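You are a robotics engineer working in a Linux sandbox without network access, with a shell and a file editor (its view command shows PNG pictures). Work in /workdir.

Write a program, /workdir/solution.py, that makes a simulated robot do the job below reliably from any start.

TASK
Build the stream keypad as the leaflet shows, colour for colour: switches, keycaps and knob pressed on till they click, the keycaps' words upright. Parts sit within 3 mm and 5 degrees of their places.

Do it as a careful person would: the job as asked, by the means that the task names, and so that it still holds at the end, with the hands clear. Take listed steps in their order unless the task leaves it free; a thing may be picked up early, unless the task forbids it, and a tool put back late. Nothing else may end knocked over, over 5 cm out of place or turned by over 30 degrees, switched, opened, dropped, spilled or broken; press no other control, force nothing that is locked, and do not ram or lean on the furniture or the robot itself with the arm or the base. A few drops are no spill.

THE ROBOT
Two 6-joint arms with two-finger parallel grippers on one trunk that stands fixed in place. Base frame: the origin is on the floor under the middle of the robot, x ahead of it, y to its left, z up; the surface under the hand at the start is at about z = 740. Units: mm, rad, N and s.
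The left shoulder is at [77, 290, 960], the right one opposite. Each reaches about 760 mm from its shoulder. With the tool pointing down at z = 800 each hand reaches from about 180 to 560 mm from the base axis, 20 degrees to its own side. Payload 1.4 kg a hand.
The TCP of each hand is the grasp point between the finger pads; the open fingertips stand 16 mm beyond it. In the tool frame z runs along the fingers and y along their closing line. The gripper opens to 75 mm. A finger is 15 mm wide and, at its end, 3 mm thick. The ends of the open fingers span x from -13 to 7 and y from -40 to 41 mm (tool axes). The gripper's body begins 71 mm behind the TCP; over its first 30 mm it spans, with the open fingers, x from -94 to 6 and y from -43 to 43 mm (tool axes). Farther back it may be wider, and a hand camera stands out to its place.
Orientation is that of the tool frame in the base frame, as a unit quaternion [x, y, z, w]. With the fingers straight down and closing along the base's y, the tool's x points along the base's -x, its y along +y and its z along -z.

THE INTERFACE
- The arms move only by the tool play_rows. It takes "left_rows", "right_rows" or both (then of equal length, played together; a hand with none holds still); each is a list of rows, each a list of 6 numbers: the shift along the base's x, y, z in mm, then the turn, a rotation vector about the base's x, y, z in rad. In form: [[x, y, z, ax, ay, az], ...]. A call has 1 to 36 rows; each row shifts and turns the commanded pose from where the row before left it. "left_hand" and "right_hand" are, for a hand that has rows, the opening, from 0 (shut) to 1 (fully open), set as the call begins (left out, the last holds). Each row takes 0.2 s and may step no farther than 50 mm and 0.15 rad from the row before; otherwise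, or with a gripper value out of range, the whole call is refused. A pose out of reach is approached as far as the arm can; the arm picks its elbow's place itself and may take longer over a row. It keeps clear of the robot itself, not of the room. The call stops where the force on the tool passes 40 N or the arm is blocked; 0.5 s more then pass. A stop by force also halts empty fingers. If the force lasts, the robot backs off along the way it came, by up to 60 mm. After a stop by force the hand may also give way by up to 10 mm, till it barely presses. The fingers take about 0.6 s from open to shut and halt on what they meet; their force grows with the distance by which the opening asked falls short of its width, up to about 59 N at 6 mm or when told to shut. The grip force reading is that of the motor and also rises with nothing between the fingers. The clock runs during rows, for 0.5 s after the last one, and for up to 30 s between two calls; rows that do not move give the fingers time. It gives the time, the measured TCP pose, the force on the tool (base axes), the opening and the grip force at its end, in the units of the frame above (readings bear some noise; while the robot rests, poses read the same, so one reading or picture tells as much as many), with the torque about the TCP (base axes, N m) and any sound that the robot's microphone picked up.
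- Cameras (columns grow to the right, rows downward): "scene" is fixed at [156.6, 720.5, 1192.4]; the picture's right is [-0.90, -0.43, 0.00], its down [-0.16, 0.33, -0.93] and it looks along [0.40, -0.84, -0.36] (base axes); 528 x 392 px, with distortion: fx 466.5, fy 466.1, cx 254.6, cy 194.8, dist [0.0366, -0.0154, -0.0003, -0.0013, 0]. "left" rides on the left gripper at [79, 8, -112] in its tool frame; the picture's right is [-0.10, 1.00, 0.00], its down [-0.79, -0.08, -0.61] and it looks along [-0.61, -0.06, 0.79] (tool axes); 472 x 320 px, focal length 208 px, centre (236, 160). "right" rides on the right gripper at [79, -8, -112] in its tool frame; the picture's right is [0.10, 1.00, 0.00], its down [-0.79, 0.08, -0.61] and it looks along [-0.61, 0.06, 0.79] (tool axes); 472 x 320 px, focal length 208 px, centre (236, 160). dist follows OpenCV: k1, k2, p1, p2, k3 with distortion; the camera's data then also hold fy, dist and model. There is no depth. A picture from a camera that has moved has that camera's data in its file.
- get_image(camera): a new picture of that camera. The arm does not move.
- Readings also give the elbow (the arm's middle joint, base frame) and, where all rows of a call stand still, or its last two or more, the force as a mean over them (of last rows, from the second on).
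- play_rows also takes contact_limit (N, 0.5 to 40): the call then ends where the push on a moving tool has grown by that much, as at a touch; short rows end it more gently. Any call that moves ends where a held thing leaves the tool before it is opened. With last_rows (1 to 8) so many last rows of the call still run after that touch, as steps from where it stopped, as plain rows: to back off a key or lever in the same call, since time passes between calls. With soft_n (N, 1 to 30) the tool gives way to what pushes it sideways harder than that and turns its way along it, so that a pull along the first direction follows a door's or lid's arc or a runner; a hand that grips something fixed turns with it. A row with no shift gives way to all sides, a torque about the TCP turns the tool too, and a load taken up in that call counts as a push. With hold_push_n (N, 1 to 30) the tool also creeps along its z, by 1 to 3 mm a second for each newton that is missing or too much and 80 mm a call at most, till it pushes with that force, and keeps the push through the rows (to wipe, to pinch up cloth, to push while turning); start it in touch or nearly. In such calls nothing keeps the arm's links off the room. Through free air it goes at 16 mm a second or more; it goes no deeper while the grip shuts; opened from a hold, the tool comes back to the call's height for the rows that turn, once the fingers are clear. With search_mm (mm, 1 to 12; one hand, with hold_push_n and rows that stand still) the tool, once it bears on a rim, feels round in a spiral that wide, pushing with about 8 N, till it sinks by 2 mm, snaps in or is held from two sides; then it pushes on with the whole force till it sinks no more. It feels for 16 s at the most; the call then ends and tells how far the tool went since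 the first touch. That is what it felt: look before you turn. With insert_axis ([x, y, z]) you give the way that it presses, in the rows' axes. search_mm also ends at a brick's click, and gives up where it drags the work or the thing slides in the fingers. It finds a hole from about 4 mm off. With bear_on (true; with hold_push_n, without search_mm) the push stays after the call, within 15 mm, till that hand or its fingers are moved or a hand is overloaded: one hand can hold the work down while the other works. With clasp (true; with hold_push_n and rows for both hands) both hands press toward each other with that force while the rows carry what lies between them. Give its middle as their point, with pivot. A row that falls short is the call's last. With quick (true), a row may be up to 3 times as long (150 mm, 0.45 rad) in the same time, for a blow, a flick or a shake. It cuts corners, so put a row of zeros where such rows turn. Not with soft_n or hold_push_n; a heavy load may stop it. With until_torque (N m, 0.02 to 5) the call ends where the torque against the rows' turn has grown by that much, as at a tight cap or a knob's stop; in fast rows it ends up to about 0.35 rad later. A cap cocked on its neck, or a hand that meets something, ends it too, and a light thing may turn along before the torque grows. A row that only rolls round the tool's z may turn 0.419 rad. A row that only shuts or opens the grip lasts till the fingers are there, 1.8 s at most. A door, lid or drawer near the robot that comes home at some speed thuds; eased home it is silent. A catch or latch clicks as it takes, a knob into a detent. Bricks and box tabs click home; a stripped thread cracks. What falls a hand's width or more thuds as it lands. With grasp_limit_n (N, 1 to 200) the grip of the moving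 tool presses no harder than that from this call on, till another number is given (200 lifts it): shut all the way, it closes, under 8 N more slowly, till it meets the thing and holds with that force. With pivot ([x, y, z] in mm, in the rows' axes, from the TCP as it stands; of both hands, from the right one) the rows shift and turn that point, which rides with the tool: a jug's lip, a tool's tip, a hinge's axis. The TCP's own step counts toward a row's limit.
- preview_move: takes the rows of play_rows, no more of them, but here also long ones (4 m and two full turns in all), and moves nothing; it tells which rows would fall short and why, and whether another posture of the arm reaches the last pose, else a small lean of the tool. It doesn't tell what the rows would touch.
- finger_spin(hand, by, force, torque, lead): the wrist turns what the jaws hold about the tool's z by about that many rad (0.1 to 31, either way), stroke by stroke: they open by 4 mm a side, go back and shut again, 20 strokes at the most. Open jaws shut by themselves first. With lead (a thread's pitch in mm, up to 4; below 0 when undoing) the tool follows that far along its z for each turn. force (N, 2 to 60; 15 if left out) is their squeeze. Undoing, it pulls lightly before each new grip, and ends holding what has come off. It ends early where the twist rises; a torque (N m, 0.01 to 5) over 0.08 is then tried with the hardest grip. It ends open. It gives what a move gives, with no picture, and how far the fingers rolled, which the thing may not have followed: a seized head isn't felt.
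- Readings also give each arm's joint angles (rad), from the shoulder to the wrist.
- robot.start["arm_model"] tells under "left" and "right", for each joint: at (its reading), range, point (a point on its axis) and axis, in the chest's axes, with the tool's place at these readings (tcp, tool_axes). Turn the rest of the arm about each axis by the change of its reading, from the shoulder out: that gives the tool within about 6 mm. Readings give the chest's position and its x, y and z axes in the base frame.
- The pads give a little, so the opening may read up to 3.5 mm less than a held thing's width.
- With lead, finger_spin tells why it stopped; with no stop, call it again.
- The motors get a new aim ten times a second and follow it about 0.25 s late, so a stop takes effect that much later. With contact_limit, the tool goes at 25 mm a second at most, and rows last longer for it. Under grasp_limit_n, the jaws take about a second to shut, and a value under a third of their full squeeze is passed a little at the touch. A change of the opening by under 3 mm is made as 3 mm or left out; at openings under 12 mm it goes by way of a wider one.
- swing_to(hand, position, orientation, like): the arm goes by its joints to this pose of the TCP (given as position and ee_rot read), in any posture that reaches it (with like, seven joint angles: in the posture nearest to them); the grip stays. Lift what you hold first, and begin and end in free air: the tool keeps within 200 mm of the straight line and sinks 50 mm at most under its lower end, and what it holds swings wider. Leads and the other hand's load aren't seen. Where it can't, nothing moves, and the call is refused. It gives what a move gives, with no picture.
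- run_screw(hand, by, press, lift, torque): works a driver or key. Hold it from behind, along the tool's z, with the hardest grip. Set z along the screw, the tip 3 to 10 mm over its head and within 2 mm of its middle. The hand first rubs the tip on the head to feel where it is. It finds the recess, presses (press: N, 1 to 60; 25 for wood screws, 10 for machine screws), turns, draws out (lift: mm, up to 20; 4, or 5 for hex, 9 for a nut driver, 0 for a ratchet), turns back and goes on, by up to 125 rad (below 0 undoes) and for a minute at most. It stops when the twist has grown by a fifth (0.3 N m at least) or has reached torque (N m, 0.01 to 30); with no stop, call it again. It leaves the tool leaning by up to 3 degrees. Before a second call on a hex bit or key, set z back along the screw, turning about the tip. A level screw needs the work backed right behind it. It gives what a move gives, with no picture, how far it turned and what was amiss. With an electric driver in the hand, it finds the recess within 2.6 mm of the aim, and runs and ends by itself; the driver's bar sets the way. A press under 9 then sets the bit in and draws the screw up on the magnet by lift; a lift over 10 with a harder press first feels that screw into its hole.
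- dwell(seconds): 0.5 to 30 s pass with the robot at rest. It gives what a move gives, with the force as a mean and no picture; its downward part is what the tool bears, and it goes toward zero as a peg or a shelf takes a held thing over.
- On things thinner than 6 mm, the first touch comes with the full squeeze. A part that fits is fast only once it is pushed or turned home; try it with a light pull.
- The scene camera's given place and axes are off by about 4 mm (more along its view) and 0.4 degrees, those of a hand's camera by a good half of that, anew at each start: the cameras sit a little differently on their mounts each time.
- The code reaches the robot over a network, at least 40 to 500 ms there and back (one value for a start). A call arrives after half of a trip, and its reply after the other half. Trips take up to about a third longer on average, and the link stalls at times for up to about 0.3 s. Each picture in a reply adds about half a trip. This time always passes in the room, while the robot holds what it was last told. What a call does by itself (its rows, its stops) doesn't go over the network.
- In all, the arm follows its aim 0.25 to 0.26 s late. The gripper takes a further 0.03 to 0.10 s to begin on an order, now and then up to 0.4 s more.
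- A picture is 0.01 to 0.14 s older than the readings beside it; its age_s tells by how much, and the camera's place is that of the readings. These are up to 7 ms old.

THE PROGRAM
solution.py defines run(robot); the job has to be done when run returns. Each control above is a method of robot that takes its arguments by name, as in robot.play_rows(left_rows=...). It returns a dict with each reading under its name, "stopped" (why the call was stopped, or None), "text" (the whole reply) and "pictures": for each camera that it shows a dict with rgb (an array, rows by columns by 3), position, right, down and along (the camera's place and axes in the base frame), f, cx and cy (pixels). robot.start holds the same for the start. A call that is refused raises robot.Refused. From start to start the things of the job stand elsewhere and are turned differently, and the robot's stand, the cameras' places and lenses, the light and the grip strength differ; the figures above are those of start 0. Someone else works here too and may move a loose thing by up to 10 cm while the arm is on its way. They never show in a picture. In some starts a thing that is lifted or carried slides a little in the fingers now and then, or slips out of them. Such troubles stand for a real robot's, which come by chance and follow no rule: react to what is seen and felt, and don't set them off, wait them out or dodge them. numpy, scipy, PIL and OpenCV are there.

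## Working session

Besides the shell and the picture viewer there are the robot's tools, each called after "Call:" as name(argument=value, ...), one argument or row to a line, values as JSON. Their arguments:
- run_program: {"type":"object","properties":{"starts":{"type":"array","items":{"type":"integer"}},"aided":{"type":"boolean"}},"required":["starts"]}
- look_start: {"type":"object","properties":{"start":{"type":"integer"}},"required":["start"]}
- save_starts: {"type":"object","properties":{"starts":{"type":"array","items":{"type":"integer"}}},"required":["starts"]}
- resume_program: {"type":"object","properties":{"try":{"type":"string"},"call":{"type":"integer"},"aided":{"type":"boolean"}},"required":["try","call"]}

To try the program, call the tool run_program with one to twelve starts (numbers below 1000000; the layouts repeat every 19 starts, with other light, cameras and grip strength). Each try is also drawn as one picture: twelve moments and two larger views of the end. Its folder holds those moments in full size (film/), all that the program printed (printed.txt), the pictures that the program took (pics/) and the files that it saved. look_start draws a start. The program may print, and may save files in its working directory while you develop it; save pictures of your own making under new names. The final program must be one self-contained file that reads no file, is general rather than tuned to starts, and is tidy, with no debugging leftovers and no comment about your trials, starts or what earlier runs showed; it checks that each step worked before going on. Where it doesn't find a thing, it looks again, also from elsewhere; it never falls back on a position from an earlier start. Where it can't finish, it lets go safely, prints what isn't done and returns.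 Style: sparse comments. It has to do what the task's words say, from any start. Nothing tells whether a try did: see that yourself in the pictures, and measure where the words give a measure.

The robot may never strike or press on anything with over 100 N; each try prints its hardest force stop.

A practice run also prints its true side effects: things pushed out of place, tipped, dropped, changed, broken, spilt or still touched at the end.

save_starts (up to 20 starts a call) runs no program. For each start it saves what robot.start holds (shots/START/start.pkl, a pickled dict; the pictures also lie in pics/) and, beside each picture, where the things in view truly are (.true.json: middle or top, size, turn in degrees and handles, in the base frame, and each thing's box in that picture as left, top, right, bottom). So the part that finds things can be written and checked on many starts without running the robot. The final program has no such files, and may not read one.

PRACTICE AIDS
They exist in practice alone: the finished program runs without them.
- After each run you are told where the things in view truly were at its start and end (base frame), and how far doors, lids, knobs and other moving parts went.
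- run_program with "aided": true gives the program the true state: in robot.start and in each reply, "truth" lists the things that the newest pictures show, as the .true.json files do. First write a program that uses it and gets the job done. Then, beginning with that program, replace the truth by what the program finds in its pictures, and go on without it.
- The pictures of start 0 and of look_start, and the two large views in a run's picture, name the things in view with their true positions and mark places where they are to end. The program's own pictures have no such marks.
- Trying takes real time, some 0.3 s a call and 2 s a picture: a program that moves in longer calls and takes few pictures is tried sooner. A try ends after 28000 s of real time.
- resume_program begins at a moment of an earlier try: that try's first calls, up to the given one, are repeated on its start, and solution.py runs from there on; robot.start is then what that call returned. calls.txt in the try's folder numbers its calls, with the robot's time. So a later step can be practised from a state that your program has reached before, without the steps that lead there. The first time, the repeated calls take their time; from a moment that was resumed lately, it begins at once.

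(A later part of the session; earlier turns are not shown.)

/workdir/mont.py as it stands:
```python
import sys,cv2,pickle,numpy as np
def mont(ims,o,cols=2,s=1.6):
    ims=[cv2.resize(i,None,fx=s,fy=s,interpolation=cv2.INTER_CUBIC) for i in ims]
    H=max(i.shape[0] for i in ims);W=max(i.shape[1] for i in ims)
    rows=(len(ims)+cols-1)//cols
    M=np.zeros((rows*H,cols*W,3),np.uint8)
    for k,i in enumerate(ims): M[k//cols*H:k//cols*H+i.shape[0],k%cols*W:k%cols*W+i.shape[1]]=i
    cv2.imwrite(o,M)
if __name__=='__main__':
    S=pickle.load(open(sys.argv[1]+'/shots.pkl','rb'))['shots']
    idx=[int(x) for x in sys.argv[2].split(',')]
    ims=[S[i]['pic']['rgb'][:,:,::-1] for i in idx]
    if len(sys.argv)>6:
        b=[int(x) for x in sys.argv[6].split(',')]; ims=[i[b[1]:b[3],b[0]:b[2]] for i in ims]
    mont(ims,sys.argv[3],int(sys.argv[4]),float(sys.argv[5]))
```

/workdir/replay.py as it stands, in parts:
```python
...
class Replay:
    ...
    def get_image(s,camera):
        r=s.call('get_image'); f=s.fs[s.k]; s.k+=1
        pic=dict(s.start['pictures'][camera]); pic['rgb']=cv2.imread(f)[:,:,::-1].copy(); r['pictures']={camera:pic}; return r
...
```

```bash
cd /workdir; cat src/edges.py src/flat.py
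```

```text
LIGHT, GREEN, BRASS = range(3)
MIXES = np.array([[1 / 3, 1 / 3, 1 / 3], [-0.5, 1, -0.5], [0.7, 0.3, -1]], np.float32)
TIP = 14.1


def sample(image, pixels):
    shape = pixels.shape[:-1]
    if not pixels.size:
        return np.zeros(shape + image.shape[2:], image.dtype)
    flat = np.ascontiguousarray(pixels.reshape(shape[0], -1, 2), np.float32)
    out = cv2.remap(image, flat, None, cv2.INTER_LINEAR, borderMode=cv2.BORDER_REPLICATE)
    return out.reshape(shape + image.shape[2:])


def edge(a, b, channel, step, line=0, sigma=0.35):
    """Samples on a level edge, with the higher value on its left seen from above, or on a thin bright stripe that
    lies line mm from the next. Columns: point, direction, channel, line, sigma in pixels."""
    a, b = np.array(a, float), np.array(b, float)
    length = np.linalg.norm(b - a)
    n = max(1, int(length / step))
    t = (np.arange(n)[:, None] + 0.5) / n
    return np.c_[a + t * (b - a), np.tile(np.r_[(b - a) / length, channel, line, sigma], (n, 1))]


def outline(u, v, a, b, z, channel, step, trim=1.5, **kw):
    """The four edges of a rectangle of half sides a and b; z may differ for front, right, back and left."""
    c = np.array([(u - a, v - b), (u + a, v - b), (u + a, v + b), (u - a, v + b)], float)
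    out = []
    for i, h in enumerate(np.broadcast_to(z, 4)):
        p, q = c[i], c[(i + 1) % 4]
        d = (q - p) / np.linalg.norm(q - p) * trim
        out.append(edge([*(p + d), h], [*(q - d), h], channel, step, **kw))
    return np.vstack(out)


def flipped(edges):
    return edges * [1, 1, 1, -1, -1, -1, 1, 1, 1]


def moved(edges, R, t):
    return np.c_[edges[:, :3] @ R.T + t, edges[:, 3:6] @ R.T, edges[:, 6:]]


def find_edges(view, edges, reach, hidden):
    """Seeks each sample across its edge. Gives the pixel found, the normal and a weight (0 where none is found)."""
    at = view.pixel(edges[:, :3])
    along = view.pixel(edges[:, :3] + edges[:, 3:6]) - at
    along /= np.linalg.norm(along, axis=1, keepdims=True) + 1e-9
    normal = np.c_[-along[:, 1], along[:, 0]]
    half = int(np.ceil(2 * reach)) + 6
    s = np.arange(-half, half + 1) / 2
    grid = at[:, None] + s[None, :, None] * normal[:, None]
    rgb = sum(sample(view.image, grid + k * along[:, None]) for k in (-2, -1, 0, 1, 2)) / 5
    value = np.einsum("nsc,nc->ns", rgb, MIXES[edges[:, 6].astype(int)])
    step = gaussian_filter1d(value, 1.5, axis=1, order=1, mode="nearest") * -4.5
    stripe = gaussian_filter1d(value, 2.0, axis=1, order=2, mode="nearest") * -16
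    reply = np.where(edges[:, 7:8] > 0, stripe, step)
    blocked = sample(hidden, grid) > 0
    blocked |= (grid < 2).any(-1) | (grid > view.size - 3).any(-1)
    blocked = maximum_filter1d(blocked.view(np.uint8), 7, axis=1) > 0
    peak = (reply > np.roll(reply, 1, 1)) & (reply >= np.roll(reply, -1, 1)) & (np.abs(s) <= reach) & ~blocked
    score = np.where(peak, reply * np.exp(-0.5 * (s / reach) ** 2), -1)
    k = np.clip(score.argmax(1), 1, 2 * half - 1)
    i = np.arange(len(k))
    a, b, c = reply[i, k - 1], reply[i, k], reply[i, k + 1]
    offset = s[k] + 0.25 * (c - a) / np.maximum(2 * b - a - c, 1e-6)
    seen = ~blocked[:, half] & ((edges[:, :3] - view.at) @ view.axes[:, 2] > 25)
    found = seen & (score[i, k] > 0) & (b > np.where(edges[:, 7] > 0, 2.0, 5.0))
    weight = found / (edges[:, 8] ** 2 + (2.0 / np.maximum(b, 1)) ** 2)
    return at + np.where(found, offset, 0)[:, None] * normal, normal, weight, seen


def pixel_rate(view, points, normal):
    """How the pixel moves along the normal as the point moves."""
    q = (points - view.at) @ view.axes
    z = np.maximum(q[:, 2], 1.0)
    g = normal * view.f / z[:, None]
    return np.c_[g, -(g * q[:, :2]).sum(1) / z] @ view.axes.T


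def finger_edges(width):
    corners = np.array([(6.5, 7.45, -15), (5.9, 2.7, TIP), (5.9, 0, TIP), (-6.1, 0, TIP), (-31, 0.8, -15)])
    out = []
    for side in (-1, 1):
        c = (corners + [0, width / 2, 0]) * [1, side, 1]
        for i, step in enumerate((3.5, 2, 2.9, 6)):
            out.append(edge(*c[i:i + 2][::-side], LIGHT, step))
    return np.vstack(out)


def finger_hulls(width):
    tip = [(5.9, 0, TIP), (5.9, 2.7, TIP), (-6.1, 0, TIP), (-6.1, 2.7, TIP)]
    knee = [(6.5, 0, -15), (6.5, 7.5, -15), (-31, 0, -15), (-31, 5, -15)]
    base = [(9, 0, -66), (9, 27, -66), (9, 24, -52), (-90, 0, -60)]
    return [(np.array(part, float) + [0, width / 2, 0]) * [1, side, 1]
            for side in (-1, 1) for part in (tip + knee, knee + base)]


def cover(view, hulls, grow=0):
    mask = np.zeros(view.size[::-1], np.uint8)
    for points in hulls:
        depth = (points - view.at) @ view.axes[:, 2] - 10
        ahead, behind = np.flatnonzero(depth > 0), np.flatnonzero(depth <= 0)
        cuts = [points[i] + (points[k] - points[i]) * depth[i] / (depth[i] - depth[k]) for i, k in product(ahead, behind)]
        if len(ahead):
            pixels = view.pixel(np.vstack([points[ahead], *cuts]))
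            cv2.fillConvexPoly(mask, cv2.convexHull(np.round(pixels * 8).astype(np.int32)), 255, shift=3)
    return cv2.dilate(mask, np.ones((2 * grow + 1,) * 2, np.uint8))


def box(u, v, a, b, low, high):
    return np.array([(u + i * a, v + j * b, z) for i in (-1, 1) for j in (-1, 1) for z in (low, high)], float)


@lru_cache(None)
def gripper_points(opening):
    """Points over the fingers, the body and the camera, in the tool's axes."""
    points = [*product((63, 79, 95), range(-24, 25, 12), (-130, -114, -98)), *box(-44, 0, 50, 45, -100, -71)]
    for z in (TIP + 1, 12, 9, 6, 2, -3, -9, -15, -27, -40, -55):
        back, front, thick = (np.interp(z, (-66, -15, TIP), v) for v in ((-90, -31, -6.1), (9, 6.5, 5.9), (27, 7.5, 2.7)))
        points += product(np.linspace(back, front, 5 if z > 0 else 8), np.outer((-1, 1), (opening / 2, opening / 2 + thick)).flat, [z])
    return np.array(points)


def body_gaps(p, R):
    """How far the camera and the gripper's body are from the robot's stand and from its chest."""
    centres, radii = np.array([(79, 0, -112), (-44, 0, -85)]) @ R.T + p, (36, 92)
    return (np.linalg.norm(np.maximum(centres[:, ::2] - (161, 835), 0), axis=1) - radii).min(), (centres[:, 0] - 90 - radii).min()


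TABLE, MAT, RIM, CASE_TOP = 740.0, 749.0, 757.0, 769.1
ROW, PITCH, SHAFT = -17.5, 24.0, 88.0
PLATE, HOLE, RAILS = (86.0, 14.0, 5.0), 7.1, 757.0
SOCKETS, PINS = ROW + PITCH * (np.arange(6) - 2.5), (ROW - 78, ROW + 78)

BOARD_EDGES = np.vstack(
    [flipped(outline(0, -0.5, 268.2, 153, MAT, LIGHT, 10, trim=5, sigma=0.6))]
    + [edge((u, -148, MAT), (u, 148, MAT), LIGHT, 12, line=50) for u in range(-250, 251, 50)]
    + [edge((-262, v, MAT), (262, v, MAT), LIGHT, 12, line=50) for v in range(-100, 101, 50)])
CASE_OUTLINE = outline(0, 0, 108.9, 38.9, CASE_TOP, LIGHT, 6, trim=5, sigma=0.8)
CASE_EDGES = np.vstack([CASE_OUTLINE, outline(ROW, 0, 86.55, 16.4, CASE_TOP, GREEN, 4)]
                       + [outline(u, 0, 6.75, 6.75, CASE_TOP, LIGHT, 4, line=10) for u in SOCKETS])
PLATE_BOX = box(0, 0, *PLATE[:2], 0, PLATE[2])
PLATE_UNDERSIDE = np.mgrid[-1:1:44j, -1:1:7j, 0:1].reshape(3, -1).T * PLATE


def frame(place):
    return rot([0, 0, place[2]]), np.array([place[0], place[1], 0.0])


def facing(axes):
    """Of a thing's two like turns, the one whose y points away from the robot."""
    return axes @ rot(UP * np.pi * (axes[0, 1] < 0))


def placed(points, place):
    R, t = frame(place)
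    return np.asarray(points, float) @ R.T + t


def plate_edges(eye):
    """The plate's outline, which is vague where a side shows, and the rims that hide a hole's wall from eye."""
    (a, b, thick), out = PLATE, []
    corners = [(-a, -b), (a, -b), (a, b), (-a, b)]
    for i, near in enumerate((eye[1] < -b, eye[0] > a, eye[1] > b, eye[0] < -a)):
        z = thick * (0.5 if near else 1)
        out.append(edge((*corners[i], z), (*corners[i - 3], z), BRASS, 4, sigma=1.5 if near else 0.35)[1:-1])
    for u in SOCKETS - ROW:
        rim = flipped(outline(u, 0, HOLE, HOLE, thick, BRASS, 3, trim=2.5))
        near = [eye[1] < -HOLE, eye[0] > u + HOLE, eye[1] > HOLE, eye[0] < u - HOLE]
        out.append(rim[np.repeat(near, len(rim) // 4)])
    return np.vstack(out)


def seated_edges(eye):
    """The case with the plate on it, which hides the far edge of the circuit board."""
    side = np.sign(eye[1])
    near = edge((ROW + 84 * side, 16.4 * side, CASE_TOP), (ROW - 84 * side, 16.4 * side, CASE_TOP), GREEN, 4)
    seat = [ROW, 0, CASE_TOP]
    return np.vstack([CASE_OUTLINE, near, moved(plate_edges(eye - seat), np.eye(3), seat)])


def usable(view, edges, reach):
    """Thin lines are sought only from close by or where they show far apart, vague edges only from afar."""
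    sight = view.at - edges[:, :3]
    apart = edges[:, 7] * view.f[0] * sight[:, 2] / np.linalg.norm(sight, axis=1) / np.linalg.norm(np.cross(sight, edges[:, 3:6]), axis=1)
    return ((edges[:, 7] == 0) | (reach < np.maximum(4.5, apart / 4))) & ((edges[:, 8] < 1.2) | (reach > 2.5))


def seek_rectangle(view, score, z, a, b, band, turns):
    """The best place for a level rectangle of half sides a and b that scores higher than its surround."""
    cell = 4.0 if a > 150 else 2.0
    x, y = np.meshgrid(np.arange(150, 900, cell), np.arange(-500, 600, cell))
    points = np.stack([x, y, np.full_like(x, z)], -1)
    pixels = view.pixel(points)
    known = (sample(view.gripper, pixels) == 0) & (pixels > 1).all(-1) & (pixels < view.size - 2).all(-1)
    level = sample(score.astype(np.float32), pixels) * known
    n = int((np.hypot(a, b) + band) / cell)
    dx, dy = np.meshgrid(*[np.arange(-n, n + 1) * cell] * 2)
    best = (-np.inf, None)
    for turn in turns:
        c, s = np.cos(turn), np.sin(turn)
        out = np.maximum(np.abs(c * dx + s * dy) - a, np.abs(c * dy - s * dx) - b)
        kernel = np.where(np.abs(out) < band, -np.sign(out), 0).astype(np.float32)
        reply = cv2.filter2D(level, -1, kernel / np.abs(kernel).sum(), borderType=cv2.BORDER_CONSTANT)
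        k = np.unravel_index(reply.argmax(), reply.shape)
        if reply[k] > best[0]:
            best = (float(reply[k]), np.array([x[k], y[k], turn]))
    return best


def register(belief, view, things, reaches, offset=0):
    """Corrects the belief by the edges in one picture. things(view) lists name, edges and mask for each thing.
    Gives, for each, how many samples were in view and how many of them fit."""
    arm, prior, info = view.arm, belief.mean.copy(), np.linalg.inv(belief.cov)
    belief.mean = prior + offset
    for reach in reaches:
        arm.place_camera(view)
        found = []
        for name, edges, hidden in things(view):
            there = moved(edges, *frame(belief[name]))
            sight = view.at - there[:, :3]
            use = usable(view, there, reach) & (sight[:, 2] > 0.17 * np.linalg.norm(sight, axis=1))
            found.append((name, edges[use], *find_edges(view, there[use], reach, hidden)))
        loose = max(1.0, reach / 2.5)
        for _ in range(4):
            rate = arm.place_camera(view)
            A, b, tally = info.copy(), info @ (belief.mean - prior), {}
            for name, edges, pixels, normal, weight, seen in found:
                points = placed(edges[:, :3], belief[name])
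                miss = ((view.pixel(points) - pixels) * normal).sum(1)
                g = pixel_rate(view, points, normal)
                J = -np.c_[g, np.cross(points - view.p, g)] @ rate
                J[:, belief.slot[name]] = np.c_[g[:, :2], np.cross(points - frame(belief[name])[1], g)[:, 2]]
                w = 0.25 * weight / loose ** 2 / (1 + (miss / (0.7 * loose)) ** 2) ** 2
                A += J.T @ (J * w[:, None])
                b += J.T @ (w * miss)
                tally[name] = (int(seen.sum()), int(((np.abs(miss) < 0.8) & (weight > 0)).sum()))
            belief.mean = belief.mean - np.linalg.solve(A, b)
    arm.place_camera(view)
    view.found = found
    return tally, np.linalg.inv(A)


def sight_part(belief, view, seen):
    """Corrects the belief by where a picture shows the part that is being taken, and gives the part's place."""
    pixel, rate = view.pixel(seen), view.arm.place_camera(view)
    belief.fade("part", 1, [0.3, 0.3])
    for _ in range(2):
        point = np.r_[belief["part"], seen[2]]
        g, miss = pixel_rate(view, np.array([point, point]), np.eye(2)), view.pixel(point) - pixel
        J = -np.c_[g, np.cross(point - view.p, g)] @ rate
        J[:, belief.slot["part"]] = g[:, :2]
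        spread = J @ belief.cov @ J.T + 0.6 ** 2 * np.eye(2)
        if miss @ np.linalg.solve(spread, miss) < 16:
            break
        belief.reset("part", seen[:2], [20, 20])
    gain = belief.cov @ J.T @ np.linalg.inv(spread)
    belief.mean, belief.cov = belief.mean - gain @ miss, belief.cov - gain @ spread @ gain.T
    view.arm.place_camera(view)
    return np.r_[belief["part"], seen[2]]


def fit_plate(view, p, R, sigma, hidden, reaches=(6, 4, 3, 2)):
    """The share of the plate's edges that fit one picture, and its pose in all six ways."""
    x, sigma = np.zeros(6), np.array(sigma, float)
    for reach in reaches:
        S = rot(x[3:]) @ R
        edges = plate_edges((view.at - p - x[:3]) @ S)
        edges = edges[usable(view, moved(edges, S, p + x[:3]), reach)]
        pixels, normal, weight, seen = find_edges(view, moved(edges, S, p + x[:3]), reach, hidden)
        loose = max(1.0, reach / 2.5)
        for _ in range(4):
            arms = edges[:, :3] @ (rot(x[3:]) @ R).T
            miss = ((view.pixel(arms + p + x[:3]) - pixels) * normal).sum(1)
            g = pixel_rate(view, arms + p + x[:3], normal)
            J = np.c_[g, np.cross(arms, g)]
            w = 0.25 * weight / loose ** 2 / (1 + (miss / (0.7 * loose)) ** 2) ** 2
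            x -= np.linalg.solve(J.T @ (J * w[:, None]) + np.diag(sigma ** -2), J.T @ (w * miss) + x / sigma ** 2)
    return ((np.abs(miss) < 0.8) & (weight > 0)).sum() / (seen.sum() + 15), p + x[:3], rot(x[3:]) @ R
```

```bash
cd /workdir; cat t40.py t41.py seq.py seq2.py; ls runs/062_start97 | head; sed -n 425,480p runs/062_start97/calls.txt; cat runs/062_start97/printed.txt
```

```text
from rep import *
import copy
J,raw=replay('064_start97','purpleswitch'); B=J.bench; arm=B.arms[1]; b=B.belief
S=pickle.load(open('shots/2/start.pkl','rb'))
def pic(f):
    d=json.load(open(f[:-4]+'.json')); d['rgb']=cv2.imread(f)[:,:,::-1].copy(); return d
D='runs/062_start97/pics/'
v0=View(pic(D+'000_right.png'))
# the nominal mount from the start picture of the logged run
p0,R0=arm.kin.forward(arm.kin.at)[:2]
m_at,m_ax=R0.T@(v0.at-p0),R0.T@v0.axes
print('mount',m_at,arm.mount_at)
def tool(f):
    v=View(pic(f)); R=v.axes@m_ax.T; return v,v.at-R@m_at,R
if __name__=='__main__':
  for f in sorted(glob.glob(D+'*right.png'),key=lambda f:int(f.split('/')[-1].split('_')[0])):
    n=int(f.split('/')[-1].split('_')[0])
    if 420<=n<=700 or n>1480:
        v,p,R=tool(f); tip=p+R@[5.9,0,TIP]
        if tip[0]>495 and tip[2]<800: print(n,tip,R[:,2].round(2))
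from t40 import *
ims=[]
for f in sorted(glob.glob(D+'*.png'),key=lambda f:int(f.split('/')[-1].split('_')[0])):
    n=int(f.split('/')[-1].split('_')[0])
    if 431<=n<=456 or n in (473,475):
        v,p,R=tool(f); print(f.split('/')[-1],p+R@[5.9,0,TIP],R[:,2].round(2))
        im=cv2.resize(cv2.imread(f)[:230],None,fx=1.3,fy=1.3); cv2.putText(im,f.split('/')[-1][:-4],(3,14),0,0.5,(255,255,0),1); ims.append(im)
mont(ims,'/tmp/a.png',3,1)
# seq.py run a b step cols : montage of the program's own pictures between calls a and b
import sys,glob,cv2
from mont import mont
run,a,b,step,cols=sys.argv[1],*map(int,sys.argv[2:6])
fs=sorted(glob.glob(f'runs/{run}/pics/*.png'),key=lambda f:int(f.split('/')[-1].split('_')[0]))
ims=[]
for f in [f for f in fs if a<=int(f.split('/')[-1].split('_')[0])<=b][::step]:
    im=cv2.imread(f)[30:230,90:390].copy(); cv2.putText(im,f.split('/')[-1][:-4],(3,14),0,0.5,(255,255,0),1); ims.append(im)
mont(ims,'/tmp/a.png',cols,1); print(len(ims))
import sys,glob,cv2
from mont import mont
run,a,b,cols=sys.argv[1],*map(int,sys.argv[2:5])
fs=sorted(glob.glob(f'runs/{run}/pics/*.png'),key=lambda f:int(f.split('/')[-1].split('_')[0]))
ims=[]
for f in [f for f in fs if a<=int(f.split('/')[-1].split('_')[0])<=b]:
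    im=cv2.resize(cv2.imread(f)[90:170,185:295],None,fx=3,fy=3,interpolation=cv2.INTER_CUBIC); cv2.putText(im,f.split('/')[-1][:-4],(3,14),0,0.5,(255,255,0),1); ims.append(im)
mont(ims,'/tmp/a.png',cols,1); print(len(ims))
calls.txt
film
film.png
pics
printed.txt
solution.py
425 1015.4 s get_image
426 1019.8 s play_rows
427 1026.3 s play_rows
428 1026.5 s get_image
429 1030.5 s play_rows
430 1033.9 s play_rows
431 1036.0 s play_rows
432 1038.4 s play_rows
433 1039.4 s swing_to
434 1042.1 s play_rows
435 1042.4 s get_image
436 1047.8 s play_rows
437 1048.0 s get_image
438 1055.9 s play_rows
439 1056.2 s get_image
440 1061.8 s play_rows
441 1062.1 s get_image
442 1072.1 s play_rows
443 1072.3 s get_image
444 1076.0 s play_rows
445 1076.2 s get_image
446 1079.9 s play_rows
447 1080.1 s get_image
448 1083.8 s play_rows
449 1085.5 s play_rows
450 1085.8 s get_image
451 1088.6 s play_rows
452 1093.8 s play_rows
453 1094.0 s get_image
454 1097.6 s play_rows
455 1097.9 s get_image
456 1101.4 s play_rows
457 1101.7 s get_image
458 1105.2 s play_rows
459 1107.2 s play_rows
460 1107.5 s get_image
461 1109.2 s play_rows
462 1111.4 s play_rows
463 1114.8 s play_rows
464 1116.8 s play_rows
465 1117.0 s get_image
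466 1118.8 s play_rows
467 1121.0 s play_rows
468 1124.4 s play_rows
469 1126.3 s play_rows
470 1126.6 s get_image
471 1128.4 s play_rows
472 1130.6 s play_rows
473 1134.0 s play_rows
474 1136.0 s play_rows
475 1136.2 s get_image
476 1137.9 s play_rows
477 1140.2 s play_rows
478 1143.5 s play_rows
479 1145.5 s play_rows
480 1145.9 s get_image
Trying again: the case is no longer where it was
Not mounted: orange switch, yellow keycap
```

```bash
cd /workdir; ls runs/062_start97/pics/*.png | sed 's/.*\///' | sort -n | awk -F_ '$1>=395 && $1<=500' | tr '\n' ' '; echo; sed -n 370,428p runs/062_start97/calls.txt | awk '{printf "%s %.1f %s | ", $1, $2-p, $4; p=$2}'; echo; cat rep.py | head -40
```

```text
397_left.png 399_left.png 401_left.png 404_left.png 406_left.png 408_left.png 415_left.png 417_left.png 420_right.png 423_right.png 425_right.png 428_right.png 431_right.png 433_right.png 435_right.png 438_right.png 443_right.png 451_left.png 453_left.png 455_left.png 457_left.png 460_right.png 462_right.png 465_right.png 467_right.png 470_right.png 473_right.png 475_right.png 478_right.png 485_right.png 488_right.png 490_right.png 492_right.png 494_right.png 496_right.png 498_right.png 
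370 875.0 get_image | 371 8.5 play_rows | 372 4.4 play_rows | 373 0.2 get_image | 374 3.6 play_rows | 375 0.3 get_image | 376 3.6 play_rows | 377 0.2 get_image | 378 3.6 play_rows | 379 1.8 play_rows | 380 0.2 get_image | 381 2.8 play_rows | 382 6.2 play_rows | 383 0.3 get_image | 384 3.5 play_rows | 385 0.3 get_image | 386 3.7 play_rows | 387 0.3 get_image | 388 3.7 play_rows | 389 1.9 play_rows | 390 0.3 get_image | 391 1.7 play_rows | 392 2.2 play_rows | 393 3.4 play_rows | 394 1.9 play_rows | 395 0.3 get_image | 396 2.2 play_rows | 397 1.7 play_rows | 398 2.4 play_rows | 399 1.0 swing_to | 400 5.1 play_rows | 401 3.6 play_rows | 402 0.2 get_image | 403 5.5 play_rows | 404 0.3 get_image | 405 7.6 play_rows | 406 0.2 get_image | 407 7.0 play_rows | 408 0.3 get_image | 409 8.5 play_rows | 410 5.2 play_rows | 411 0.3 get_image | 412 3.6 play_rows | 413 0.2 get_image | 414 3.6 play_rows | 415 0.3 get_image | 416 4.4 play_rows | 417 0.3 get_image | 418 4.2 play_rows | 419 1.8 play_rows | 420 0.3 get_image | 421 3.6 play_rows | 422 4.6 play_rows | 423 0.2 get_image | 424 3.0 play_rows | 425 0.3 get_image | 426 4.4 play_rows | 427 6.5 play_rows | 428 0.2 get_image | 
# replay of a recorded run: Replay(run, tag) gives a Job at that checkpoint whose robot repeats the recorded replies
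from lib2 import *
import lib2
class End(BaseException): pass
class Raw:
    class Refused(Exception): pass
    def __init__(s,run):
        s.d=glob.glob(f'/workdir/runs/{run}')[0]; s.L=pickle.load(open(s.d+'/log.pkl','rb'))['log']; s.M=metas(run); s.n=0; s.stop=1e9
        s.start=pickle.load(open('/workdir/shots/%d/start.pkl'%(int(run.split('start')[1])%19),'rb'))
    def __getattr__(s,name):
        if name.startswith('__'): raise AttributeError(name)
        def call(**kw):
            if s.n>=min(len(s.L),s.stop) or s.L[s.n][0]!=name: raise End(s.n+1,name)
            r=dict(s.L[s.n][2]); s.n+=1
            if name=='get_image':
                m=s.M[s.n]; pic=json.load(open(m['file'][:-4]+'.json')); pic['rgb']=cv2.imread(m['file'])[:,:,::-1].copy()
                r['pictures']={kw['camera']:pic}; r['truth']=m['truth']
            return r
        return call
def replay(run,tag):
    raw=Raw(run); spy=lib2.SPY=Spy(raw); J=resume(spy,f'{run}/ck_{tag}.pkl'); raw.n=spy.n
    lib2.dbg=lambda *a: print(spy.n,*a)
    B=J.bench
    if 'plate' in B.__dict__: B.plate=B.__dict__.pop('plate')
    if 'part' not in J.bench.belief.slot: J.bench.belief.reset('part',0,[20,20])
    return J,raw
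if __name__=='__main__':
    J,raw=replay(sys.argv[1],sys.argv[2]); raw.stop=int(sys.argv[3]) if sys.argv[3:] else 1e9
    try: J.go_on()
    except End as e: print('end',e)
```

```bash
cd /workdir; python - <<'E'
import glob
c=[l.split() for l in open('runs/062_start97/calls.txt') if l[0].isdigit()]
g=[int(l[0]) for l in c if l[3]=='get_image']
p=sorted(int(f.split('/')[-1].split('_')[0]) for f in glob.glob('runs/062_start97/pics/*.png'))
p=[x for x in p if x>0]
print(len(g),len(p)); m=dict(zip(p,g))
print([(a,b) for a,b in m.items() if 425<=a<=500])
print([(a,b) for a,b in m.items()][:30])
E
head -5 runs/062_start97/calls.txt
```

```text
556 556
[(425, 377), (428, 380), (431, 383), (433, 385), (435, 387), (438, 390), (443, 395), (451, 402), (453, 404), (455, 406), (457, 408), (460, 411), (462, 413), (465, 415), (467, 417), (470, 420), (473, 423), (475, 425), (478, 428), (485, 435), (488, 437), (490, 439), (492, 441), (494, 443), (496, 445), (498, 447)]
[(3, 3), (6, 5), (8, 7), (11, 9), (13, 11), (17, 14), (20, 16), (22, 18), (25, 20), (27, 22), (31, 25), (34, 27), (37, 29), (39, 31), (42, 33), (44, 35), (48, 38), (53, 42), (64, 50), (67, 52), (70, 54), (72, 56), (75, 58), (78, 61), (82, 64), (92, 72), (94, 74), (97, 76), (100, 78), (102, 80)]
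1 1.9 s play_rows
2 4.1 s play_rows
3 4.4 s get_image
4 7.1 s play_rows
5 7.4 s get_image
```

```bash
cd /workdir; cat > solution.py <<'E'
def run(robot):
    print(robot.start.get("text"))
    r = robot.get_image(camera="right")
    t = r["truth"]; t = t["things"] if isinstance(t, dict) else t
    for x in t:
        if x["name"] in ("keypad case", "keypad work board", "switch plate", "keypad switch"): print(x["name"], x["centre"], x["yaw"], x["tilt"])
E
```

```text
(no output)
```

Call:
resume_program(
  try="062_start97",
  call=392,
  aided=true,
)

```text
start 97: the program ran to its end; ended at 929 s after 1 calls; force stops 0; side effects: keypad switch4 is still touched; picture: runs/065_start97/film.png
truly, at the start (base frame, mm): keypad case middle [627.0, 80.0, 766.0], turned -90.0 degrees; switch plate middle [717.0, 80.0, 759.0], turned -90.0 degrees; keypad switch middle [596.0, -167.0, 757.0], turned 50.0 degrees; stream keycap middle [428.0, 200.0, 745.0], turned -163.0 degrees; keypad switch middle [358.0, 62.0, 748.0], turned -147.0 degrees; stream keycap middle [418.0, -156.0, 745.0], turned -62.0 degrees; keypad switch middle [548.0, 308.0, 757.0], turned -30.0 degrees; stream keycap middle [550.0, 269.0, 754.0], turned 46.0 degrees; keypad switch middle [610.0, -124.0, 757.0], turned -152.0 degrees; stream keycap middle [608.0, -71.0, 754.0], turned -9.0 degrees; keypad switch middle [516.0, 78.0, 757.0], turned 0.0 degrees; stream keycap middle [489.0, 268.0, 754.0], turned -26.0 degrees; keypad switch middle [434.0, 39.0, 748.0], turned -45.0 degrees; stream keycap middle [453.0, 108.0, 751.0], turned -119.0 degrees; volume knob middle [492.0, -145.0, 757.0], turned 112.0 degrees; keypad work board middle [622.0, 80.0, 748.0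], turned -90.0 degrees
truly, at the end (base frame, mm): keypad case middle [511.0, 3.0, 771.0], turned -93.0 degrees; switch plate middle [512.0, 20.0, 776.0], turned -93.0 degrees; keypad switch middle [516.0, 80.0, 779.0], turned -3.0 degrees; stream keycap middle [428.0, 200.0, 745.0], turned -163.0 degrees; keypad switch middle [514.0, 56.0, 780.0], turned -93.0 degrees; stream keycap middle [418.0, -156.0, 745.0], turned -62.0 degrees; keypad switch middle [513.0, 32.0, 781.0], turned -3.0 degrees; stream keycap middle [550.0, 269.0, 754.0], turned 46.0 degrees; keypad switch middle [512.0, 9.0, 782.0], turned 177.0 degrees; keypad switch middle [510.0, -16.0, 783.0], turned -93.0 degrees; stream keycap middle [489.0, 268.0, 754.0], turned -26.0 degrees; keypad switch middle [434.0, 39.0, 748.0], turned -45.0 degrees; stream keycap middle [449.0, 108.0, 750.0], turned -119.0 degrees; volume knob middle [400.0, -100.0, 748.0], turned 117.0 degrees; keypad work board middle [622.0, 80.0, 748.0], turned -90.0 degrees; keypad leaflet middle [907.0, 55.0, 873.0], turned -91.0 degrees
time: 928.3
left_position: [257.8, 380.3, 941.3]
left_ee_rot: [-0.016, 1.0, 0.017, 0.002]
left_force: [0.7, 1.6, -0.3]
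left_ft_torque: [0.02, -0.04, -0.03]
left_gripper_width: 59.7
left_gripper_force: 0.1
left_joint angles: [-0.307, -0.063, 0.0, 2.04, 1.152, 1.6, -0.276]
left_elbow: [63.1, 301.0, 1223.1]
right_position: [509.5, -12.1, 802.1]
right_ee_rot: [0.026, 0.99, 0.002, 0.138]
right_force: [-6.1, -4.3, -9.5]
right_ft_torque: [-0.05, -0.02, 0.01]
right_gripper_width: 13.3
right_gripper_force: 50.0
right_joint angles: [0.571, 1.159, 0.0, 0.73, 1.021, 1.721, 0.604]
right_elbow: [280.0, -158.9, 1065.9]
right joints allow a turn about the tool's z of: [1.396, -2.618]
chest position: [0.1, 0.1, 960.0]
chest axes: [[1.0, 0.0, -0.0002], [0.0, 1.0, 0.0], [0.0002, 0.0, 1.0]]
keypad case [511.0, 3.0, 771.0] -93.0 3
switch plate [512.0, 20.0, 776.0] -93.0 3
keypad switch [516.0, 80.0, 779.0] -3.0 3
keypad switch [514.0, 56.0, 780.0] -93.0 3
keypad switch [513.0, 32.0, 781.0] -3.0 3
keypad switch [512.0, 9.0, 782.0] 177.0 3
keypad switch [510.0, -16.0, 783.0] -93.0 2
keypad switch [434.0, 39.0, 748.0] -45.0 0
keypad work board [622.0, 80.0, 748.0] -90.0 0
```

Call:
resume_program(
  try="062_start97",
  call=389,
  aided=true,
)

```text
start 97: the program ran to its end; ended at 925 s after 1 calls; force stops 0; side effects: keypad switch4 is still touched; picture: runs/066_start97/film.png
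truly, at the start (base frame, mm): keypad case middle [627.0, 80.0, 766.0], turned -90.0 degrees; switch plate middle [717.0, 80.0, 759.0], turned -90.0 degrees; keypad switch middle [596.0, -167.0, 757.0], turned 50.0 degrees; stream keycap middle [428.0, 200.0, 745.0], turned -163.0 degrees; keypad switch middle [358.0, 62.0, 748.0], turned -147.0 degrees; stream keycap middle [418.0, -156.0, 745.0], turned -62.0 degrees; keypad switch middle [548.0, 308.0, 757.0], turned -30.0 degrees; stream keycap middle [550.0, 269.0, 754.0], turned 46.0 degrees; keypad switch middle [610.0, -124.0, 757.0], turned -152.0 degrees; stream keycap middle [608.0, -71.0, 754.0], turned -9.0 degrees; keypad switch middle [516.0, 78.0, 757.0], turned 0.0 degrees; stream keycap middle [489.0, 268.0, 754.0], turned -26.0 degrees; keypad switch middle [434.0, 39.0, 748.0], turned -45.0 degrees; stream keycap middle [453.0, 108.0, 751.0], turned -119.0 degrees; volume knob middle [492.0, -145.0, 757.0], turned 112.0 degrees; keypad work board middle [622.0, 80.0, 748.0], turned -90.0 degrees
truly, at the end (base frame, mm): keypad case middle [520.0, 8.0, 766.0], turned -92.0 degrees; switch plate middle [520.0, 26.0, 771.0], turned -92.0 degrees; keypad switch middle [523.0, 85.0, 777.0], turned -2.0 degrees; stream keycap middle [428.0, 200.0, 745.0], turned -163.0 degrees; keypad switch middle [522.0, 61.0, 777.0], turned -93.0 degrees; stream keycap middle [418.0, -156.0, 745.0], turned -62.0 degrees; keypad switch middle [521.0, 37.0, 777.0], turned -2.0 degrees; stream keycap middle [550.0, 269.0, 754.0], turned 46.0 degrees; keypad switch middle [520.0, 13.0, 777.0], turned 178.0 degrees; keypad switch middle [518.0, -11.0, 782.0], turned -92.0 degrees; stream keycap middle [489.0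, 268.0, 754.0], turned -26.0 degrees; keypad switch middle [434.0, 39.0, 748.0], turned -45.0 degrees; stream keycap middle [449.0, 108.0, 750.0], turned -119.0 degrees; volume knob middle [400.0, -100.0, 748.0], turned 117.0 degrees; keypad work board middle [622.0, 80.0, 748.0], turned -90.0 degrees; keypad leaflet middle [907.0, 55.0, 873.0], turned -91.0 degrees
time: 924.1
left_position: [258.0, 380.3, 941.3]
left_ee_rot: [-0.016, 1.0, 0.017, 0.002]
left_force: [0.7, 1.6, -0.3]
left_mean force: [1.98, 0.31, 0.17]
left_ft_torque: [0.0, -0.02, -0.04]
left_gripper_width: 59.7
left_gripper_force: 0.0
left_joint angles: [-0.307, -0.063, 0.0, 2.04, 1.15, 1.6, -0.276]
left_elbow: [63.1, 300.9, 1223.1]
right_position: [515.9, -10.6, 797.6]
right_ee_rot: [0.025, 0.989, 0.008, 0.148]
right_force: [-0.6, 1.2, 10.2]
right_mean force: [-0.38, 0.39, 9.41]
right_ft_torque: [-0.11, 0.04, 0.0]
right_gripper_width: 13.3
right_gripper_force: 50.0
right_joint angles: [0.567, 1.164, 0.0, 0.738, 0.981, 1.721, 0.599]
right_elbow: [280.9, -159.0, 1063.9]
right joints allow a turn about the tool's z of: [1.396, -2.618]
chest position: [-0.1, 0.1, 960.0]
chest axes: [[1.0, 0.0, 0.0002], [0.0, 1.0, 0.0], [-0.0002, 0.0, 1.0]]
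keypad case [520.0, 8.0, 766.0] -92.0 0
switch plate [520.0, 26.0, 771.0] -92.0 0
keypad switch [523.0, 85.0, 777.0] -2.0 0
keypad switch [522.0, 61.0, 777.0] -93.0 0
keypad switch [521.0, 37.0, 777.0] -2.0 0
keypad switch [520.0, 13.0, 777.0] 178.0 0
keypad switch [518.0, -11.0, 782.0] -92.0 1
keypad switch [434.0, 39.0, 748.0] -45.0 0
keypad work board [622.0, 80.0, 748.0] -90.0 0
```

```bash
cd /workdir; cat > solution.py <<'E'
def run(robot):
    print(robot.start.get("heard"), [l for l in robot.start.get("text").split("\n") if l.startswith(("right_pos", "right_force", "heard", "right_mean"))])
    r = robot.get_image(camera="right")
    print(r.get("heard"))
    t = r["truth"]; t = t["things"] if isinstance(t, dict) else t
    for x in t:
        if x["name"] in ("keypad case", "keypad switch"): print(x["name"], x["centre"], x["yaw"], x["tilt"])
E
sed -n 1,75p src/solid.py
```

```text
class Solid:
    """A stack of convex pieces about z, each given as rings of half width and height, with a socket underneath if
    none is grey. The fingers take it down to low above its bottom. Over the case, its bottom meets its seat's rim
    at entry and clicks home at seat, and it then stands up to top."""

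    def __init__(self, name, sides, pieces, grey, rests, width, low, entry, seat, top):
        self.name, self.sides, self.width, self.low = name, sides, width, low
        self.entry, self.seat, self.top = entry, seat, top
        turns = (np.arange(sides) + 0.5) * 2 * np.pi / sides
        corner = np.c_[np.cos(turns), np.sin(turns)] / (np.cos(np.pi / 4) if sides == 4 else 1)
        points, self.faces, self.span, self.grey, i = [], [], [], [], np.arange(sides)
        for number, rings in enumerate(pieces):
            first, n = len(points), len(self.faces)
            points += [(*(c * half), z) for half, z in rings for c in corner]
            self.faces += [first + i[::-1], first + sides * (len(rings) - 1) + i]
            for ring in range(first, first + sides * (len(rings) - 1), sides):
                self.faces += [ring + np.array([k, (k + 1) % sides, (k + 1) % sides + sides, k + sides]) for k in i]
            self.span += [(rings[0][1] + rings[-1][1]) / 2] * (len(self.faces) - n)
            self.grey += [number in grey] * (len(self.faces) - n)
        self.socket = None if grey else len(self.faces)
        self.word = len(self.faces) + 1 if name == "keycap" else None
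        self.faces += [len(points) + i[::-1]] * (not grey) + self.faces[1:2] * (name == "keycap")
        points += [(*(c * 2.6), 0) for c in corner if not grey]
        for column in (self.span, self.grey):
            column += column[:1] * (len(self.faces) - len(column))
        self.points, self.span, self.grey = np.array(points), np.array(self.span), np.array(self.grey)
        self.rests = np.array(rests) * DEG
        a, b, c = (self.points[[f[k] for f in self.faces]] for k in range(3))
        self.normals = np.cross(b - a, c - b)
        self.normals /= np.linalg.norm(self.normals, axis=1, keepdims=True) + 1e-9
        self.levels = (self.normals * a).sum(1)
        self.half, self.height = max(half for rings in pieces for half, _ in rings), self.points[:, 2].max()
        self.middle = UP * self.height / 2

    def showing(self, eye):
        """The faces that look toward eye, from the back to the front."""
        order = np.argsort(-np.abs(self.span - eye[2]), kind="stable")
        return order[(self.normals @ eye > self.levels)[order]]


SWITCH = Solid("switch", 4, [[(7, 0), (7, 4.8)], [(7.65, 4.8), (7.65, 5.6)], [(7.27, 5.6), (7.05, 11.6), (6.1, 12.3)],
                             [(3.4, 12.3), (3.4, 12.5)], [(1.3, 12.5), (1.3, 16.7)]], (0, 3), (0, 97), 14.2, 7.3, 5, 0, 12.3)
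KEYCAP = Solid("keycap", 4, [[(8.75, 0), (7.45, 11)]], (), (0, 97, 180), 16.8, 3.2, 16.5, 12, 23)
KNOB = Solid("knob", 16, [[(11.3, 0), (11.3, 15.6), (10.4, 16.7)]], (), (0, 90, 180), 21.2, 6, 14, 2, 18.7)
LEAFLET = ([(c, SWITCH, u) for c, u in zip(("red", "yellow", "blue", "green", "purple", "orange"), SOCKETS)]
           + [(c, KEYCAP, u) for c, u in zip(("white", "green", "orange", "red", "blue", "yellow"), SOCKETS)]
           + [("teal", KNOB, SHAFT)])
SEATS = {(colour, solid): u for colour, solid, u in LEAFLET}


HUES = {"red": 1, "orange": 21, "yellow": 45, "green": 135, "teal": 178, "blue": 221, "purple": 272}


def tinted(image, colour):
    """How clearly each pixel has one of the HUES, from 0 to 1."""
    hue, saturation, value = cv2.split(cv2.cvtColor(image, cv2.COLOR_RGB2HSV))
    off = np.abs((hue[..., None] - np.float32(list(HUES.values())) + 180) % 360 - 180)
    own = (off.argmin(-1) == list(HUES).index(colour)) & (off.min(-1) < 28)
    return own * np.clip((value * (saturation - 0.24) - 2) / (0.14 * value + 2), 0, 1)


class Part:
    """A small part: p is the middle of its bottom, and a keycap's word stands upright along its y."""

    def __init__(self, colour, p):
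        self.colour, self.p, self.R, self.solid, self.known = colour, np.array(p, float), np.eye(3), KNOB, False
        self.word, self.tries = np.zeros(4), 0

    def __str__(self):
        return "%s %s" % (self.colour, self.solid.name)

    def middle(self):
        return self.p + self.R @ self.solid.middle
```

Call:
resume_program(
  try="062_start97",
  call=391,
  aided=true,
)

```text
start 97: the program ran to its end; ended at 927 s after 1 calls; force stops 0; side effects: keypad switch4 is still touched; picture: runs/067_start97/film.png
truly, at the start (base frame, mm): keypad case middle [627.0, 80.0, 766.0], turned -90.0 degrees; switch plate middle [717.0, 80.0, 759.0], turned -90.0 degrees; keypad switch middle [596.0, -167.0, 757.0], turned 50.0 degrees; stream keycap middle [428.0, 200.0, 745.0], turned -163.0 degrees; keypad switch middle [358.0, 62.0, 748.0], turned -147.0 degrees; stream keycap middle [418.0, -156.0, 745.0], turned -62.0 degrees; keypad switch middle [548.0, 308.0, 757.0], turned -30.0 degrees; stream keycap middle [550.0, 269.0, 754.0], turned 46.0 degrees; keypad switch middle [610.0, -124.0, 757.0], turned -152.0 degrees; stream keycap middle [608.0, -71.0, 754.0], turned -9.0 degrees; keypad switch middle [516.0, 78.0, 757.0], turned 0.0 degrees; stream keycap middle [489.0, 268.0, 754.0], turned -26.0 degrees; keypad switch middle [434.0, 39.0, 748.0], turned -45.0 degrees; stream keycap middle [453.0, 108.0, 751.0], turned -119.0 degrees; volume knob middle [492.0, -145.0, 757.0], turned 112.0 degrees; keypad work board middle [622.0, 80.0, 748.0], turned -90.0 degrees
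truly, at the end (base frame, mm): keypad case middle [520.0, 8.0, 766.0], turned -92.0 degrees; switch plate middle [520.0, 25.0, 771.0], turned -92.0 degrees; keypad switch middle [523.0, 85.0, 777.0], turned -2.0 degrees; stream keycap middle [428.0, 200.0, 745.0], turned -163.0 degrees; keypad switch middle [522.0, 61.0, 777.0], turned -93.0 degrees; stream keycap middle [418.0, -156.0, 745.0], turned -62.0 degrees; keypad switch middle [521.0, 37.0, 777.0], turned -2.0 degrees; stream keycap middle [550.0, 269.0, 754.0], turned 46.0 degrees; keypad switch middle [520.0, 13.0, 777.0], turned 178.0 degrees; stream keycap middle [403.0, 147.0, 745.0], turned -94.0 degrees; keypad switch middle [519.0, -11.0, 777.0], turned -92.0 degrees; stream keycap middle [489.0, 268.0, 754.0], turned -26.0 degrees; keypad switch middle [434.0, 39.0, 748.0], turned -45.0 degrees; stream keycap middle [449.0, 108.0, 750.0], turned -119.0 degrees; volume knob middle [400.0, -100.0, 748.0], turned 117.0 degrees; keypad work board middle [622.0, 80.0, 748.0], turned -90.0 degrees
snap ['right_position: [517.5, -9.7, 794.4]', 'right_force: [-0.1, 0.0, 3.2]', 'heard: snap']
None
keypad case [520.0, 8.0, 766.0] -92.0 0
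keypad switch [523.0, 85.0, 777.0] -2.0 0
keypad switch [522.0, 61.0, 777.0] -93.0 0
keypad switch [521.0, 37.0, 777.0] -2.0 0
keypad switch [520.0, 13.0, 777.0] 178.0 0
keypad switch [519.0, -11.0, 777.0] -92.0 1
keypad switch [434.0, 39.0, 748.0] -45.0 0
```

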